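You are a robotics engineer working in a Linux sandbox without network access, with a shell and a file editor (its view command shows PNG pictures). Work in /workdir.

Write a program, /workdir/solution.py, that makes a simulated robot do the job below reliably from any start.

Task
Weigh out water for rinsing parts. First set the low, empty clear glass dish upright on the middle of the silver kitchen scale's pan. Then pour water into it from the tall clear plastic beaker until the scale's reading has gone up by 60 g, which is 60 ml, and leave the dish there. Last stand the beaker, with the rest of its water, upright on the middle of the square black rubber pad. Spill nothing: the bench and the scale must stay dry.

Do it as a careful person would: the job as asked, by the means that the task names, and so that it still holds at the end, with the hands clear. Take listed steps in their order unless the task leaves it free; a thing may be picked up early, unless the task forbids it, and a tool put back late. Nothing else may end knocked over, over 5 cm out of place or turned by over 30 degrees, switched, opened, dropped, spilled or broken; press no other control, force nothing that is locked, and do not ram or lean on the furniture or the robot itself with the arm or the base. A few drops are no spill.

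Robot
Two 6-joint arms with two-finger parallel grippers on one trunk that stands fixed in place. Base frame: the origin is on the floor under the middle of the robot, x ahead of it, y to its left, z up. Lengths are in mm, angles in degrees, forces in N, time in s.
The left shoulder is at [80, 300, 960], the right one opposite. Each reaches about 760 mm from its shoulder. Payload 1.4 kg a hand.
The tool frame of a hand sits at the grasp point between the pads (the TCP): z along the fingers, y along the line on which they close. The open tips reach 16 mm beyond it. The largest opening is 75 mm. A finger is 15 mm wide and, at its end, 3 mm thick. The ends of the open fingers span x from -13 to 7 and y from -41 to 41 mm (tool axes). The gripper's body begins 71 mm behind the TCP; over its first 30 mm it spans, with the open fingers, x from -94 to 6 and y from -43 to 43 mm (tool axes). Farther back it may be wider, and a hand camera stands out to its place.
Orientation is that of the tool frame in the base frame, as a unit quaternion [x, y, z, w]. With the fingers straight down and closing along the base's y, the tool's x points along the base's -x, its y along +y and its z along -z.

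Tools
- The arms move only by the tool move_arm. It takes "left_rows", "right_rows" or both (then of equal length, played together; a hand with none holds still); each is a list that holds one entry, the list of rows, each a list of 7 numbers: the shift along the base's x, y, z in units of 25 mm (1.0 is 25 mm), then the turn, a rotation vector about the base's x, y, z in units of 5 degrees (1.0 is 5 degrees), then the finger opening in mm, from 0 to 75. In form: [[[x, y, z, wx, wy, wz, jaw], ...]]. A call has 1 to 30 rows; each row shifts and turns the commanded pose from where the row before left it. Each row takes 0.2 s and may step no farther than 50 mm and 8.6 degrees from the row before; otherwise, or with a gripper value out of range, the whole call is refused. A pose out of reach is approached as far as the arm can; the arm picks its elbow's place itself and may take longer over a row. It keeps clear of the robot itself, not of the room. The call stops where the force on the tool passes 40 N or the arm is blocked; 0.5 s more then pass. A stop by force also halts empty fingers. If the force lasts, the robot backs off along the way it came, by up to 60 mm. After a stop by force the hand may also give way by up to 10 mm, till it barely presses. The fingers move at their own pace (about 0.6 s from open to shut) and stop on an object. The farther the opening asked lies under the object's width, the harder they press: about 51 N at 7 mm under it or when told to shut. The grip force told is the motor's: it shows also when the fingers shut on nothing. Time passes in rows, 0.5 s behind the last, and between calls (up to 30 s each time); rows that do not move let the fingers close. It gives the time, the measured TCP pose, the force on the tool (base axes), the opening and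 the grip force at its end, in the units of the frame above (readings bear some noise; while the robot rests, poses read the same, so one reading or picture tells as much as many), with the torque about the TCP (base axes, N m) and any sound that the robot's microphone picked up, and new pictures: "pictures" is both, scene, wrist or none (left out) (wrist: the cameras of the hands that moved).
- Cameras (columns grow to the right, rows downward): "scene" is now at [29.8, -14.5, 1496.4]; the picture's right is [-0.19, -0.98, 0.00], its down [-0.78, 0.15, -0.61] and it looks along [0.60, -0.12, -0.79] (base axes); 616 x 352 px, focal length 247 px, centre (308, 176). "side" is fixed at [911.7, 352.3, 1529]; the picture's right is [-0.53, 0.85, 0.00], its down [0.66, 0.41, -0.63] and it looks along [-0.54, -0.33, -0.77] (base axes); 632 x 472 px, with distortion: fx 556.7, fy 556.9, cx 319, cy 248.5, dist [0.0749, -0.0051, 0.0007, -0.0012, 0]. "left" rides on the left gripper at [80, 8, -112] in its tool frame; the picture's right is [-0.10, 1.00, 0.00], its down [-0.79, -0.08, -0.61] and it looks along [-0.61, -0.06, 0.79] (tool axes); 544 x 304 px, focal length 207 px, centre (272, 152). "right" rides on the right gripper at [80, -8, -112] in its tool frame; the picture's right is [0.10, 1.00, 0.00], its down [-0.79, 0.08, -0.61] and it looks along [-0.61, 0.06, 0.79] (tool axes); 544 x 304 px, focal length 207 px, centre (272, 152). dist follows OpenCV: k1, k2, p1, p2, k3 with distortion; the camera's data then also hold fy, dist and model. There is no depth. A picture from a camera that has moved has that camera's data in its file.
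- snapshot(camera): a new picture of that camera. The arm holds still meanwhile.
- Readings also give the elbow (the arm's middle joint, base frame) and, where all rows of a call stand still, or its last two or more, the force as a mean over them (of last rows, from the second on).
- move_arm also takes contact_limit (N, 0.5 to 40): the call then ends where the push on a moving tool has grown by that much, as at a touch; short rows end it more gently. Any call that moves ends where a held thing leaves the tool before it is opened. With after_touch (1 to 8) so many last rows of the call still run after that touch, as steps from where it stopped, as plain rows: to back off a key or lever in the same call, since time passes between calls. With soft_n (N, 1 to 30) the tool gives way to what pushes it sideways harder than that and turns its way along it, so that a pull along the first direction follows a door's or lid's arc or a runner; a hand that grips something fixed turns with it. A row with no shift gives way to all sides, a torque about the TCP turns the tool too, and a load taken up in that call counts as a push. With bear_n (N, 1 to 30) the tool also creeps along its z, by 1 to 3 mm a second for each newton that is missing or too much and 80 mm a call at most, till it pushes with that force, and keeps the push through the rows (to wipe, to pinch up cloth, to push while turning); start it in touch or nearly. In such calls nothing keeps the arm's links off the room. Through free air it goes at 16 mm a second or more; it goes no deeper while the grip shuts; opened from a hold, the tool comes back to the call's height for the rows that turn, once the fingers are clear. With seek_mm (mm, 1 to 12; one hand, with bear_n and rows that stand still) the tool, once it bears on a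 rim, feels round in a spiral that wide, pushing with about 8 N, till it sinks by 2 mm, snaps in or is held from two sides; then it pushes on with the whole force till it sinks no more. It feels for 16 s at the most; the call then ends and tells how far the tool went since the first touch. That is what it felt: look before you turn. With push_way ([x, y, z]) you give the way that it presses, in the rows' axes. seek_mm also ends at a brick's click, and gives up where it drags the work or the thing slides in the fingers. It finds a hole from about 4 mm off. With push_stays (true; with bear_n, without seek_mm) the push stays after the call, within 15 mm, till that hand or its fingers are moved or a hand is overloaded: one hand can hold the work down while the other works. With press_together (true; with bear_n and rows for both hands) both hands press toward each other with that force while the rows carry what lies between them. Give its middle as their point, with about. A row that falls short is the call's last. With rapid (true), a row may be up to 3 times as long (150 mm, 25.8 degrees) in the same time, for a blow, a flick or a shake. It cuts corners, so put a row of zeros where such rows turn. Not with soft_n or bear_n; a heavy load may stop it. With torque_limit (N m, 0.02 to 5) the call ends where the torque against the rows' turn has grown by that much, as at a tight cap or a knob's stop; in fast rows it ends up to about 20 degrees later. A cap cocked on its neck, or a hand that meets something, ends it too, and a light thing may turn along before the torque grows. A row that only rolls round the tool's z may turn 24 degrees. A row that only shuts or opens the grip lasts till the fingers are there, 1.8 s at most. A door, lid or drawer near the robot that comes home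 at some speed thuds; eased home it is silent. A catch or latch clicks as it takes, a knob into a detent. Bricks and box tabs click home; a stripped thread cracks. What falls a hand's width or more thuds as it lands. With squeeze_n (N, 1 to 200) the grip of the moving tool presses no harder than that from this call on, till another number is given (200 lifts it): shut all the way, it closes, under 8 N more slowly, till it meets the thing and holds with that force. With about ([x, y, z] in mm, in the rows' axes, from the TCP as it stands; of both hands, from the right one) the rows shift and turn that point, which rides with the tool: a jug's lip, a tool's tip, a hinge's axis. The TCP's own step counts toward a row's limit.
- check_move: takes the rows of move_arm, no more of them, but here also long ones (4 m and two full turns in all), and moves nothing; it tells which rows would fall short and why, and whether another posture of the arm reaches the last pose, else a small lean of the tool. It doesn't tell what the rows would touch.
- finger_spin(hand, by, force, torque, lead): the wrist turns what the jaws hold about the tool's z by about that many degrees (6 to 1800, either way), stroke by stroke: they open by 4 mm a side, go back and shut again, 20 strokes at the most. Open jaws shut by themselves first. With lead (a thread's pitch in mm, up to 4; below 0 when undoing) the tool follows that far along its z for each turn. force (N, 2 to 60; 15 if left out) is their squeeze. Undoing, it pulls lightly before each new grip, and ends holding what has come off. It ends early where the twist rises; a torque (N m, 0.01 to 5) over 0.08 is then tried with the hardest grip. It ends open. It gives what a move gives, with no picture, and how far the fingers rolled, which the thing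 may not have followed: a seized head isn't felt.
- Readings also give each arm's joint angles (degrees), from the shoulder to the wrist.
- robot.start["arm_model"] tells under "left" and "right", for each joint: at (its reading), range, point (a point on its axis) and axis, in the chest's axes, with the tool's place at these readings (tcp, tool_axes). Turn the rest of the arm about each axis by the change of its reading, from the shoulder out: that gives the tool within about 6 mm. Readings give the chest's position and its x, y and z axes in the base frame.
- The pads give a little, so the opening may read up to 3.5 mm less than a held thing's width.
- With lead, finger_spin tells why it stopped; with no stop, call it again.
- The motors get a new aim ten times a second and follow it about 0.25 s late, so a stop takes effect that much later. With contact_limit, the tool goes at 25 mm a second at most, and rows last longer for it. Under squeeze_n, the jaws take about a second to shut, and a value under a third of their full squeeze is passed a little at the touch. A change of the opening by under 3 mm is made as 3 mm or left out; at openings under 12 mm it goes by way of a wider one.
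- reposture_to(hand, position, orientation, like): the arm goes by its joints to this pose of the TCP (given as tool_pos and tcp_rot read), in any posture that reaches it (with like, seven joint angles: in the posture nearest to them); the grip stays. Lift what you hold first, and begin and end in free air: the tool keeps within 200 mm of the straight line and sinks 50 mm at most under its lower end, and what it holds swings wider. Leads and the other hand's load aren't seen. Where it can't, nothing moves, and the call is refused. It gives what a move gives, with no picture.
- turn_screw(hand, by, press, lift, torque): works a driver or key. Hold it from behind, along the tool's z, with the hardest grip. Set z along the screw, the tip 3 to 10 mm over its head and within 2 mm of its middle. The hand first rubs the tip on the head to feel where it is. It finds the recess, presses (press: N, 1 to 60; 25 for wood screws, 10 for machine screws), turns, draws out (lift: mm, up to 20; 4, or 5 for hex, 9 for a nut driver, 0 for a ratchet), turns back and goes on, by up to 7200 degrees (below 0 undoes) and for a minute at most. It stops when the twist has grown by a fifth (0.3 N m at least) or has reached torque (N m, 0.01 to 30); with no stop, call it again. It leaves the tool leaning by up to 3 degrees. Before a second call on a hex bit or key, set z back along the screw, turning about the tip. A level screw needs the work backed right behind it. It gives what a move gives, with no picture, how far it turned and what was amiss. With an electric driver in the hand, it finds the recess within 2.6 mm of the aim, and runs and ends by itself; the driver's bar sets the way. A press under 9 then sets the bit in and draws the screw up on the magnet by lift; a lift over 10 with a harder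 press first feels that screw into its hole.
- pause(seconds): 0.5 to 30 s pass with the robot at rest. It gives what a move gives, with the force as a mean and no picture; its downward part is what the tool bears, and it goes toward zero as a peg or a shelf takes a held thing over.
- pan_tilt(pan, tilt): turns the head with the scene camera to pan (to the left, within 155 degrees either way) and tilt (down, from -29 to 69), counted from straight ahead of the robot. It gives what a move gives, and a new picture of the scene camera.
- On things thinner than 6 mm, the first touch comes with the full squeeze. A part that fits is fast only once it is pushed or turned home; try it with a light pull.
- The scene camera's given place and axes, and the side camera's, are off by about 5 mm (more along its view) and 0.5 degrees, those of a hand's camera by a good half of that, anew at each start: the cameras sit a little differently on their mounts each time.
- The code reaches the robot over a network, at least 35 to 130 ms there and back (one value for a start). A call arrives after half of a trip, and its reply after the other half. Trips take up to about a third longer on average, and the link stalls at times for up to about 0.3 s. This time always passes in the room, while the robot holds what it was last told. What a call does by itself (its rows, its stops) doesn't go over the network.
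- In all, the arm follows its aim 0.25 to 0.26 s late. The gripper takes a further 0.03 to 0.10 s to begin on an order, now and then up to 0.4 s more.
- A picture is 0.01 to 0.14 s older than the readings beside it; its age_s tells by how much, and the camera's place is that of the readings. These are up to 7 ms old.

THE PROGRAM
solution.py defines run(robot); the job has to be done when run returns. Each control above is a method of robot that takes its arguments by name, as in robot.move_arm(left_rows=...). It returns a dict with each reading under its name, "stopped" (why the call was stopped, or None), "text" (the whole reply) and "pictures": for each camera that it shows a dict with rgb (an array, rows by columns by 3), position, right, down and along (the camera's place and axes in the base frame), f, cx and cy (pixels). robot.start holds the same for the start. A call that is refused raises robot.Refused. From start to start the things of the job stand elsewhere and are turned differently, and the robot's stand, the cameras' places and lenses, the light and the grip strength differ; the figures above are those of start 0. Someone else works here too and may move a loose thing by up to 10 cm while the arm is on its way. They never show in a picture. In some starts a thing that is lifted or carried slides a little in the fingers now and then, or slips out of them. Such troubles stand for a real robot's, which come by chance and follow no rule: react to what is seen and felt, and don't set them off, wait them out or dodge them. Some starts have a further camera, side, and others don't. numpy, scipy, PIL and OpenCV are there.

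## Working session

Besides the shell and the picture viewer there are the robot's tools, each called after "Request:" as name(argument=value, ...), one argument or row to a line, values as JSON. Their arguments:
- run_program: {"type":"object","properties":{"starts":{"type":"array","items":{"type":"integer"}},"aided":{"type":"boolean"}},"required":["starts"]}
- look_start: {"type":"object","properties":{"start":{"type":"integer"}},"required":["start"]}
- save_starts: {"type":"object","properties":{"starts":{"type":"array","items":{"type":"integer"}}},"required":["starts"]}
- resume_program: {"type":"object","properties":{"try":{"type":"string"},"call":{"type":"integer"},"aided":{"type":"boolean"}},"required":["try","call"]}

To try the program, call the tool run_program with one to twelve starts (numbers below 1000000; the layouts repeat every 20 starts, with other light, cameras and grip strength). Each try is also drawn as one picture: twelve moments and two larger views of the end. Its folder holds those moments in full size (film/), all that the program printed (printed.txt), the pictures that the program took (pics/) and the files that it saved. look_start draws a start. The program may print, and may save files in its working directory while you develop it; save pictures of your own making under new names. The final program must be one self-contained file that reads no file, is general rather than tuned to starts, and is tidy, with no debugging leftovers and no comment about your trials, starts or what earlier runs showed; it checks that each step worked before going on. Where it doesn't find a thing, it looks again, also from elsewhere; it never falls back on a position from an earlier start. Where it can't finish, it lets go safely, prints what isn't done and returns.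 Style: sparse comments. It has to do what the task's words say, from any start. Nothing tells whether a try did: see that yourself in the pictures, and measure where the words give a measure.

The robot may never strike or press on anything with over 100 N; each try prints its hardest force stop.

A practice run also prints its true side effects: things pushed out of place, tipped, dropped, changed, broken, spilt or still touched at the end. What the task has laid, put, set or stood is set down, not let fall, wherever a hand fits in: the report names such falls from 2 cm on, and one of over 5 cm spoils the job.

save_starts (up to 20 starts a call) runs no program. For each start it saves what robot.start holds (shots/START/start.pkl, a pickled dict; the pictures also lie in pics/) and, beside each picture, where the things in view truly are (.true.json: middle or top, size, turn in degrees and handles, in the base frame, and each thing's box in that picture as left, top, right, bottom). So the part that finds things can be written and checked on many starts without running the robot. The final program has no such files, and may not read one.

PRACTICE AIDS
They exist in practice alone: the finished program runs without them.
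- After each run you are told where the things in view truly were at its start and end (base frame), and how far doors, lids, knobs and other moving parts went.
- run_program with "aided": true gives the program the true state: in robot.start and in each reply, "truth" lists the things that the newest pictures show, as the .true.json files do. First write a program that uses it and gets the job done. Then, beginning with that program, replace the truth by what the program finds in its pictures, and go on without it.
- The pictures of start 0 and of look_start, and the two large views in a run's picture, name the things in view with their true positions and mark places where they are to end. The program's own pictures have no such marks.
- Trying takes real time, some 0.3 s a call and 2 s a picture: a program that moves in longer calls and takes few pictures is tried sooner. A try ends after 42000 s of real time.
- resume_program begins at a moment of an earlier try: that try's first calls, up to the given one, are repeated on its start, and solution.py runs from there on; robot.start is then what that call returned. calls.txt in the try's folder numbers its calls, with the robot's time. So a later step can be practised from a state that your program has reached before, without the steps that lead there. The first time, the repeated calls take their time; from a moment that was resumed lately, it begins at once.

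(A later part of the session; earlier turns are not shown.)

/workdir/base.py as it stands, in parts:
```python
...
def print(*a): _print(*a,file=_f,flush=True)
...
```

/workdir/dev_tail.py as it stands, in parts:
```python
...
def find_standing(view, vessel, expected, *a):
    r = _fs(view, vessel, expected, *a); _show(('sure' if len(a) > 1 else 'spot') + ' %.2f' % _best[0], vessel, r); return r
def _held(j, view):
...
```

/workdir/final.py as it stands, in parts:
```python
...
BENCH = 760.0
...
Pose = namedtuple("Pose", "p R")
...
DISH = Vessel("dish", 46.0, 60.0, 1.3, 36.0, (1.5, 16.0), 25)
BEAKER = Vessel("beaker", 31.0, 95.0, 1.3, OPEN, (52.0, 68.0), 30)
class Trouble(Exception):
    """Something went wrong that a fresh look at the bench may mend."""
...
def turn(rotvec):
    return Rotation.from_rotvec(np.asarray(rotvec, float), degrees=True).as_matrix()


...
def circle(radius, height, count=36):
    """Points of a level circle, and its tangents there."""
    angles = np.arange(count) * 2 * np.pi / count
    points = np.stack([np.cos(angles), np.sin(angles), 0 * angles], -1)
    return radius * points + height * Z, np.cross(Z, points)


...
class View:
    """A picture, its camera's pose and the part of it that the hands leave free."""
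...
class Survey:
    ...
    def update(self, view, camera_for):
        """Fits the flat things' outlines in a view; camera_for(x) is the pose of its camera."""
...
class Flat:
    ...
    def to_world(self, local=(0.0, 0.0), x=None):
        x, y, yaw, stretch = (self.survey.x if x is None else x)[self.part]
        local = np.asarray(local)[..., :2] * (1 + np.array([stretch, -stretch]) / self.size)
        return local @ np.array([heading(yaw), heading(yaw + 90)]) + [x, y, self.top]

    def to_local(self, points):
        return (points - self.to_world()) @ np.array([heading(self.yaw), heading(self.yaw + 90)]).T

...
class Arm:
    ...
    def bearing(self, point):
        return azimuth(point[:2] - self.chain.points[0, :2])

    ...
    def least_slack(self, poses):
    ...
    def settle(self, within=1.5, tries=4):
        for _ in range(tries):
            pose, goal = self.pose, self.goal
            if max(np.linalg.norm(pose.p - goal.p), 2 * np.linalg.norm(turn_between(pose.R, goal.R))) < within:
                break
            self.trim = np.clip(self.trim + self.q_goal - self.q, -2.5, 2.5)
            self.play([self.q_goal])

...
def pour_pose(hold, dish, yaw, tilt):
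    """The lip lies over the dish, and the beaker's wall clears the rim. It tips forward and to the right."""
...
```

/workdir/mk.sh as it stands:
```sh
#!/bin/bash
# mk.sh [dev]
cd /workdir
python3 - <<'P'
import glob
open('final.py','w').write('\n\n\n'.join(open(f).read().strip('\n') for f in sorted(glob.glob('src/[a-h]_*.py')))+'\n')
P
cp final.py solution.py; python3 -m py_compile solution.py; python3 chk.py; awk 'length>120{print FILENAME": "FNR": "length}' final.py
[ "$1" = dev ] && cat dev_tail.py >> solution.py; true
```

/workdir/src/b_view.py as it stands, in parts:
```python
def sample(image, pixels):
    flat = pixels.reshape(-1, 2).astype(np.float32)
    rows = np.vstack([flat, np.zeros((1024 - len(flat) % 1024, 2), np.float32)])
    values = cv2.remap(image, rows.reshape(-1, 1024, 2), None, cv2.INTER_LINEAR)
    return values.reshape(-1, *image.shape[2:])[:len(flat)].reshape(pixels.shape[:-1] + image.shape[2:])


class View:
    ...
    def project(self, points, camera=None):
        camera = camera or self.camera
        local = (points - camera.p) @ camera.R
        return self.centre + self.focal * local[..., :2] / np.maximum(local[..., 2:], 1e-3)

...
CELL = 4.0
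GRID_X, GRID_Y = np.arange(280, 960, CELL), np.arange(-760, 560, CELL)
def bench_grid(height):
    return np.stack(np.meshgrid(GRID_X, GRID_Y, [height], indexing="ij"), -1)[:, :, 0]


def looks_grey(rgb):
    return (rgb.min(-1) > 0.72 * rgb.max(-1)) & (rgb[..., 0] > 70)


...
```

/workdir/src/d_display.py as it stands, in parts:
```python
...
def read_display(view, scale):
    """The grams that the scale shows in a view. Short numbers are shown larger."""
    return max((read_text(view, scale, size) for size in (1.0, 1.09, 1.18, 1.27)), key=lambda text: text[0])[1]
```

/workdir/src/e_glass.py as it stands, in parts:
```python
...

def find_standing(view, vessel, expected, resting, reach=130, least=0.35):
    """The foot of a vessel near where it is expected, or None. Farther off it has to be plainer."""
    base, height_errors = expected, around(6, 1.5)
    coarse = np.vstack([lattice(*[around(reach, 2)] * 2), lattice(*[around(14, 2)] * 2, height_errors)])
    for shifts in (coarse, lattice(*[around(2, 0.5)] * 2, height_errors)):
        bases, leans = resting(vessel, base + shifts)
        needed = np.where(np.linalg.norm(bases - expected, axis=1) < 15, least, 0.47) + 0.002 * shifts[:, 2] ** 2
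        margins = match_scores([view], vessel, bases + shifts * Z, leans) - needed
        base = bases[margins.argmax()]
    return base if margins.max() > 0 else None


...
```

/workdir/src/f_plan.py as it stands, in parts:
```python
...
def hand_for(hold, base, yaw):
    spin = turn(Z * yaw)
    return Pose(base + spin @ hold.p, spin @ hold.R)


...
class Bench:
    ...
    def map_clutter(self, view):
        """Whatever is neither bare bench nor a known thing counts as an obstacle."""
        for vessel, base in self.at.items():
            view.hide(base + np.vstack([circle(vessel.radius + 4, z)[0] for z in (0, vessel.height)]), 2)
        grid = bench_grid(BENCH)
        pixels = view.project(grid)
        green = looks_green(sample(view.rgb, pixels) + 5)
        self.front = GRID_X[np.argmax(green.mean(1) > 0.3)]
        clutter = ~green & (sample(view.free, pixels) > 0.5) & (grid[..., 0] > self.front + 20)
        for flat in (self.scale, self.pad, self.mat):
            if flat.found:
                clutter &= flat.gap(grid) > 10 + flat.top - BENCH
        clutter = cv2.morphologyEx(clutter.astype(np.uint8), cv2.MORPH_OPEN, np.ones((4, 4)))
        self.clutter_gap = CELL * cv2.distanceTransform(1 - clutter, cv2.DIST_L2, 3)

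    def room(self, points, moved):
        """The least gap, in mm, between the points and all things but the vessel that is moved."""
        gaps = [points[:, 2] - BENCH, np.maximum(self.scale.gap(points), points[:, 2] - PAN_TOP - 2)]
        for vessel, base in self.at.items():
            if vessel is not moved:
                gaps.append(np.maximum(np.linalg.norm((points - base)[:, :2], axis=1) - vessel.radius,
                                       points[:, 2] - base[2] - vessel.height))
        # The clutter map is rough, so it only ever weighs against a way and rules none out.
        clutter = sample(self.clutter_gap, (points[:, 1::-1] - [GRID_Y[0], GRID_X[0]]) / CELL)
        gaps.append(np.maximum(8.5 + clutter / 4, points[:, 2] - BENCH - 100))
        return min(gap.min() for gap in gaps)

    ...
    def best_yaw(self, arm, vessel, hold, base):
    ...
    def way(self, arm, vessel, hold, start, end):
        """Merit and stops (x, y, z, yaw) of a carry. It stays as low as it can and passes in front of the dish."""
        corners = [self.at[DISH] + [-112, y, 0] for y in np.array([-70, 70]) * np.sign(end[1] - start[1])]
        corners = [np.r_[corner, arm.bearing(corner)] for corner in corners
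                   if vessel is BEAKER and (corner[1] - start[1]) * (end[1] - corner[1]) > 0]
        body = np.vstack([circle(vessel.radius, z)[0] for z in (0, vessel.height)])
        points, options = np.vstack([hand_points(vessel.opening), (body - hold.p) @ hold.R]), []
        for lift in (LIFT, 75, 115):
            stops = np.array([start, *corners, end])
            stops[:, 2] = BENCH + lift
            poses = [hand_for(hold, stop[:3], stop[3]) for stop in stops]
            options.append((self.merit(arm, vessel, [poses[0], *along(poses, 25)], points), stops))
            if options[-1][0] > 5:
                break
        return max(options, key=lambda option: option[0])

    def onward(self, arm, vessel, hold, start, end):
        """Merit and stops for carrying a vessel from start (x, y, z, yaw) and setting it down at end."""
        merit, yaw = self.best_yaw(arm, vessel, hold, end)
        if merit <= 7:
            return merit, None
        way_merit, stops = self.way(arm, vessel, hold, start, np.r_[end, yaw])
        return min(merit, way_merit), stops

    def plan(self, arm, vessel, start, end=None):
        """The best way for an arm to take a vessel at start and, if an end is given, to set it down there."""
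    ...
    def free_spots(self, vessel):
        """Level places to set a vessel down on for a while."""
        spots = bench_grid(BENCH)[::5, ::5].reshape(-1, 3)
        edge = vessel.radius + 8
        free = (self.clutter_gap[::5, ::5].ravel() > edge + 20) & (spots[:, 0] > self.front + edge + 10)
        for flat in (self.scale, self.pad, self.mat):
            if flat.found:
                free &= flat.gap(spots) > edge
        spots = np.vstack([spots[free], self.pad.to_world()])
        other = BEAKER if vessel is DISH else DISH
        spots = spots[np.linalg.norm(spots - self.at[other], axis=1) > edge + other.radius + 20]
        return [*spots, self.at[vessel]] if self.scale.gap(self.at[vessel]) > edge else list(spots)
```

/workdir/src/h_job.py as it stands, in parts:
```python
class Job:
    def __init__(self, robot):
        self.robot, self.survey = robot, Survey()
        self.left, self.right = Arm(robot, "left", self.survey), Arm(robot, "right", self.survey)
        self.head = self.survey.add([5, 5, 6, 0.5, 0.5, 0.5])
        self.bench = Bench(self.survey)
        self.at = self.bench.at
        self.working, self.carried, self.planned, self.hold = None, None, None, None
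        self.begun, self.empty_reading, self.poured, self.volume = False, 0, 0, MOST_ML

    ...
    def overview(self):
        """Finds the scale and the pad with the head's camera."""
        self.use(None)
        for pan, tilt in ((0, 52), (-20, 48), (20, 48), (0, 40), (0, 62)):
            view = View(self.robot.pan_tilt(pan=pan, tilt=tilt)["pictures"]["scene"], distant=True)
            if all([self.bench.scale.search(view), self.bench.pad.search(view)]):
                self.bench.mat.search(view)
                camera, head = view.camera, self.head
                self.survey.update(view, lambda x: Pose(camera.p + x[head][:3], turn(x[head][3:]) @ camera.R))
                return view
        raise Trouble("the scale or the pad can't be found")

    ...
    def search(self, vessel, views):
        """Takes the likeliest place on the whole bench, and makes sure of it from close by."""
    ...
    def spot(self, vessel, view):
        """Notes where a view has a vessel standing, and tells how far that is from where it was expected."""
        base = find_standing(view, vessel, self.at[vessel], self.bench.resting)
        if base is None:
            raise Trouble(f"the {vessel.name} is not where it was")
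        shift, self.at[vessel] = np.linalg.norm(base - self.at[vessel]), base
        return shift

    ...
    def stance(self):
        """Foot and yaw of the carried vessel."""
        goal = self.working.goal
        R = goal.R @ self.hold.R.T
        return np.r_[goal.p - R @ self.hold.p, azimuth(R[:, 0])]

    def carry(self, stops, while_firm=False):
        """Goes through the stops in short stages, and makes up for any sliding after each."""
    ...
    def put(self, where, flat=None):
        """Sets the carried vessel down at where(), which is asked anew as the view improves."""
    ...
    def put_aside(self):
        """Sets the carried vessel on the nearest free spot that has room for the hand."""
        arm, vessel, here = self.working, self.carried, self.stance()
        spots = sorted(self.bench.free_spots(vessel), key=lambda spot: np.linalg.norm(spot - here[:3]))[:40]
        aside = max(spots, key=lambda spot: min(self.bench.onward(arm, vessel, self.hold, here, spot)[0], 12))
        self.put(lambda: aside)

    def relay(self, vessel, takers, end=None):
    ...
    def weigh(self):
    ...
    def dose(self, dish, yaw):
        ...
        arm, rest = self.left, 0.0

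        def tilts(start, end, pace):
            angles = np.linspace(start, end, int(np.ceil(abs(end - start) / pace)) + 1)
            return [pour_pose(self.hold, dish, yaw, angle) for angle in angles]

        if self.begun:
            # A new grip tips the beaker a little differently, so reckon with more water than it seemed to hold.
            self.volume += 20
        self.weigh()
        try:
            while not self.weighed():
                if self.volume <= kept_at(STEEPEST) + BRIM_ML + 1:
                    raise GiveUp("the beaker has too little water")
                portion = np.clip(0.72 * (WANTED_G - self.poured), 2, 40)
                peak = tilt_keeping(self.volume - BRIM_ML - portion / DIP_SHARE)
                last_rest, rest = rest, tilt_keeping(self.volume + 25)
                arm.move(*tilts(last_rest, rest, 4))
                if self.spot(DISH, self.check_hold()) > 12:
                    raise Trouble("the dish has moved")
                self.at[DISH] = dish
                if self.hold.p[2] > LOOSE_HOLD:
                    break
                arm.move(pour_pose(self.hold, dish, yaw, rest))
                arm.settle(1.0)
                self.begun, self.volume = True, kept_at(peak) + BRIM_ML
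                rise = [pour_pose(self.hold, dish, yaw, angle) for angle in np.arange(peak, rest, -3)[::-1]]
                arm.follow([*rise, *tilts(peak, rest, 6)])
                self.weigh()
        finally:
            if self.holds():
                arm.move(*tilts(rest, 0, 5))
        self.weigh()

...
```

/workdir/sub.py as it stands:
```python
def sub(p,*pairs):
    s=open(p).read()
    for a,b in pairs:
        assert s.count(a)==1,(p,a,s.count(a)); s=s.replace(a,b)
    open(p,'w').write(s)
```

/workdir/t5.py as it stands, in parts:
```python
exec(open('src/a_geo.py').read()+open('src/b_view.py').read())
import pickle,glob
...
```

```bash
cd /workdir && python3 - <<'P'
from sub import sub
sub('src/d_display.py',('(1.0, 1.09, 1.18, 1.27)','(1.0, 1.09)'))
sub('src/f_plan.py',('''        """Merit and stops (x, y, z, yaw) of a carry. It stays as low as it can and passes in front of the dish."""
        corners = [self.at[DISH] + [-112, y, 0] for y in np.array([-70, 70]) * np.sign(end[1] - start[1])]
        corners = [np.r_[corner, arm.bearing(corner)] for corner in corners
                   if vessel is BEAKER and (corner[1] - start[1]) * (end[1] - corner[1]) > 0]
''','''        """Merit and stops (x, y, z, yaw) of a low carry. The beaker goes round the scale's front and its button."""
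        y_start, y_end = self.scale.to_local(np.array([start[:3], end[:3]]))[:, 1]
        corners = [self.scale.to_world((-152, y)) for y, line in ((-126, -60), (60, 60))
                   if vessel is BEAKER and (line - y_start) * (y_end - line) > 0]
        corners = [np.r_[corner, arm.bearing(corner)] for corner in (corners if y_start < y_end else corners[::-1])]
'''))
sub('src/e_glass.py',('def find_standing(view, vessel, expected, resting, reach=130, least=0.35):','def find_standing(view, vessel, expected, resting, reach, least):'))
sub('src/h_job.py',('''            if all([self.bench.scale.search(view), self.bench.pad.search(view)]):
                self.bench.mat.search(view)
                camera, head = view.camera, self.head
                self.survey.update(view, lambda x: Pose(camera.p + x[head][:3], turn(x[head][3:]) @ camera.R))
                return view
''','''
            def camera_for(x, given=view.camera):
                return Pose(given.p + x[self.head][:3], turn(x[self.head][3:]) @ given.R)

            view.camera = camera_for(self.survey.x)
            if all([self.bench.scale.search(view), self.bench.pad.search(view)]):
                self.bench.mat.search(view)
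                self.survey.update(view, camera_for)
                return view
'''),
('''        base = find_standing(view, vessel, self.at[vessel], self.bench.resting)
        if base is None:
            raise''','''        base = find_standing(view, vessel, self.at[vessel], self.bench.resting, 130, self.plain_enough[vessel])
        if base is None:
            # It may only have been faint against what lies behind it.
            self.plain_enough[vessel] = max(self.plain_enough[vessel] - 0.07, 0.2)
            raise'''),
('''        self.at = self.bench.at
''','''        self.at, self.plain_enough = self.bench.at, {DISH: 0.35, BEAKER: 0.35}
'''),
('''        arm, vessel, here = self.working, self.carried, self.stance()
        spots = sorted(self.bench.free_spots(vessel), key=lambda spot: np.linalg.norm(spot - here[:3]))[:40]
        aside = max(spots, key=lambda spot: min(self.bench.onward(arm, vessel, self.hold, here, spot)[0], 12))
        self.put(lambda: aside)
''','''        bench, arm, vessel, here = self.bench, self.working, self.carried, self.stance()
        spots = sorted(bench.free_spots(vessel), key=lambda spot: np.linalg.norm(spot - here[:3]))
        for room, spot in itertools.product((12, 7), spots):
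            if (bench.best_yaw(arm, vessel, self.hold, spot)[0] > room and
                    bench.onward(arm, vessel, self.hold, here, spot)[0] > 0):
                return self.put(lambda: spot)
        raise Trouble(f"there is no free spot for the {vessel.name}")
'''),
('''                arm.settle(1.0)
                self.begun,''','''                arm.settle(1.0)
                if not self.begun:
                    self.weigh()
                self.begun,'''),
('''            self.volume += 20
        self.weigh()
''','''            self.volume += 20
            self.weigh()
'''))
sub('dev_tail.py',("'sure' if len(a) > 1 else 'spot'","'sure' if a[1] < 100 else 'spot'"))
P
./mk.sh dev; cat > c8.py <<'P'
# merit of the beaker's ways on the state of logged runs
import sys,time,pickle,numpy as np,final as F
np.set_printoptions(precision=0,suppress=True,linewidth=200)
for run in sys.argv[1:]:
    st,log=pickle.load(open(run+'/log.pkl','rb')); C=pickle.load(open('cache/looks_'+run.split('/')[1]+'.pkl','rb'))
    class R: start=st
    job=F.Job(R); b=job.bench
    L=[L for L in C if L['tag']=='inspect'][0]
    scene=[r for t,n,k,r in log[:L['n']] if n=='pan_tilt'][-1]; view=F.View(scene['pictures']['scene'],True)
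    for f in(b.scale,b.pad,b.mat): f.search(view)
    job.survey.x=L['x'].copy(); h=L['x'][job.head]; view.camera=F.Pose(view.camera.p+h[:3],F.turn(h[3:])@view.camera.R)
    b.at.update({F.DISH:L['at']['dish'],F.BEAKER:L['at']['beaker']}); first=[l for l in C if l['tag']=='take'][0]
    b.at[F.DISH]=first['at']['dish']; b.map_clutter(view); b.at[F.DISH]=L['at']['dish']
    arm=job.left; plan=b.plan(arm,F.BEAKER,b.at[F.BEAKER])
    if not plan: b.at[F.BEAKER]=b.pan+[-15,-145,-18]; plan=b.plan(arm,F.BEAKER,b.at[F.BEAKER])
    hold=plan.hold; dish=b.at[F.DISH]
    yaw=max(arm.bearing(dish)-np.arange(10,31,5),key=lambda yaw:arm.least_slack([F.pour_pose(hold,dish,yaw,t) for t in(0,50,85)]))
    foot=F.pour_pose(hold,dish,yaw,0).p-F.turn(F.Z*yaw)@hold.p
    m,stops=b.way(arm,F.BEAKER,hold,np.r_[b.at[F.BEAKER],plan.yaw],np.r_[foot,yaw])
    poses=[F.hand_for(hold,s[:3],s[3]) for s in stops]
    m2,s2=b.onward(arm,F.BEAKER,hold,np.r_[foot,yaw],b.pad.to_world())
    job.working,job.carried,job.hold=arm,F.BEAKER,hold; job.stance=lambda:np.r_[foot,yaw]; got=[]; job.put=lambda w:got.append(w())
    t=time.time(); job.put_aside()
    print(run[-8:],'pan',b.pan,round(m,1),'slack',[round(arm.least_slack([p])) for p in poses],stops[1:].ravel(),'back',round(m2,1),s2[0,2],'aside',got[0],round(time.time()-t,1))
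P
python3 c8.py runs/020*
```

```text
undefined set() attrs set()
unused [] []
start120 pan [638.  80. 778.] 6.1 slack [20, 46, 35, 27] [468. -47. 796. -40. 468. 139. 796. -22. 664. 173. 796. -46.] back 6.1 796.0 aside [560. 220. 760.] 0.1
start121 pan [584. 130. 778.] 7.0 slack [30, 39, 17, 39] [414.   4. 796. -40. 414. 190. 796. -17. 606. 225. 796. -43.] back 7.0 796.0 aside [540. 260. 760.] 0.1
start122 pan [639.  84. 778.] 6.2 slack [18, 47, 32, 28] [470. -43. 796. -40. 469. 144. 796. -21. 665. 177. 796. -45.] back 6.2 796.0 aside [560. 220. 760.] 0.2
start123 pan [632. 129. 778.] 7.3 slack [30, 48, 28, 32] [463.   2. 796. -37. 462. 188. 796. -16. 652. 224. 796. -42.] back 7.3 796.0 aside [580. 260. 760.] 0.1
start124 pan [597.  78. 778.] 6.1 slack [28, 49, 23, 34] [427. -48. 796. -43. 427. 138. 796. -24. 625. 171. 796. -47.] back 6.1 796.0 aside [520. 220. 760.] 0.2
start125 pan [640. 132. 778.] 7.5 slack [8, 51, 31, 30] [471.   6. 796. -36. 470. 192. 796. -15. 659. 227. 796. -41.] back 7.5 796.0 aside [600. 260. 760.] 0.1
start126 pan [635. 128. 778.] 7.4 slack [20, 50, 30, 31] [464.   2. 796. -36. 465. 188. 796. -15. 654. 222. 796. -42.] back 7.4 796.0 aside [580. 260. 760.] 0.1
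start127 pan [634. 177. 778.] 8.7 slack [29, 44, 28, 33] [465.  51. 796. -32. 464. 237. 796.  -9. 646. 273. 796. -37.] back 8.7 796.0 aside [560. 320. 760.] 0.1
start128 pan [638. 131. 778.] 7.5 slack [28, 51, 31, 30] [467.   5. 796. -36. 468. 191. 796. -15. 657. 226. 796. -41.] back 7.5 796.0 aside [600. 260. 760.] 0.1
start129 pan [642. 134. 778.] 7.5 slack [15, 51, 30, 30] [473.   6. 796. -35. 472. 192. 796. -15. 661. 229. 796. -41.] back 7.5 796.0 aside [600. 260. 760.] 0.1
```

```bash
cd /workdir && python3 - <<'P'
from sub import sub
sub('src/b_view.py',('''def looks_grey(rgb):''','''def grid_value(image, points):
    return sample(image, (points[..., 1::-1] - [GRID_Y[0], GRID_X[0]]) / CELL)


def looks_grey(rgb):'''))
sub('src/f_plan.py',('''        clutter = sample(self.clutter_gap, (points[:, 1::-1] - [GRID_Y[0], GRID_X[0]]) / CELL)
        gaps.append(np.maximum(8.5 + clutter / 4, points[:, 2] - BENCH - 100))
''','''        gaps.append(np.maximum(8.5 + grid_value(self.clutter_gap, points) / 4, points[:, 2] - BENCH - 100))
'''),
('''np.ones((4, 4)))
''','''np.ones((4, 4)))
        # What stands up from the bench is nearer than it seems.
        clutter |= grid_value(clutter, grid + 0.06 * (grid - view.camera.p))
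'''),('> edge + 20) & (spots','> edge + 12) & (spots'))
P
./mk.sh dev; cat >> c8.py <<'P'
    import cv2
    im=F.sample(view.rgb,view.project(F.bench_grid(F.BENCH)))[...,::-1].astype(np.uint8).copy(); im[b.clutter_gap==0]=im[b.clutter_gap==0]*0.6+[0,0,100]
    im=cv2.resize(im,None,fx=3,fy=3); px=lambda p:(int((p[1]-F.GRID_Y[0])/4*3),int((p[0]-F.GRID_X[0])/4*3))
    t=L['truth']['steel parts dish']; cv2.circle(im,px(t['centre']),56,(0,255,255),1); cv2.circle(im,px(got[0]),23,(255,255,0),1)
    for s in b.free_spots(F.BEAKER): cv2.circle(im,px(s),2,(255,255,255),-1)
    for p,q in zip(stops,stops[1:]): cv2.line(im,px(p),px(q),(255,0,255),1)
    cv2.imwrite('v/a.png',im[::-1,::-1])
P
python3 c8.py runs/020_start12[1-9] runs/020_start120 | sed 's/slack.*back/back/'
```

```text
undefined set() attrs set()
unused [] []
start121 pan [584. 130. 778.] 7.0 back 7.0 796.0 aside [480. 260. 760.] 0.2
start122 pan [639.  84. 778.] 6.2 back 6.2 796.0 aside [520. 220. 760.] 0.2
start123 pan [632. 129. 778.] 7.3 back 7.3 796.0 aside [520. 260. 760.] 0.2
start124 pan [597.  78. 778.] 6.1 back 6.1 796.0 aside [620. -60. 760.] 0.4
start125 pan [640. 132. 778.] 7.5 back 7.5 796.0 aside [540. 260. 760.] 0.2
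start126 pan [635. 128. 778.] 7.4 back 7.4 796.0 aside [520. 260. 760.] 0.2
start127 pan [634. 177. 778.] 8.5 back 8.5 796.0 aside [500. 320. 760.] 0.2
start128 pan [638. 131. 778.] 7.5 back 7.5 796.0 aside [540. 260. 760.] 0.2
start129 pan [642. 134. 778.] 7.5 back 7.5 796.0 aside [540. 260. 760.] 0.3
start120 pan [638.  80. 778.] 6.1 back 6.1 796.0 aside [520. 220. 760.] 0.2
```

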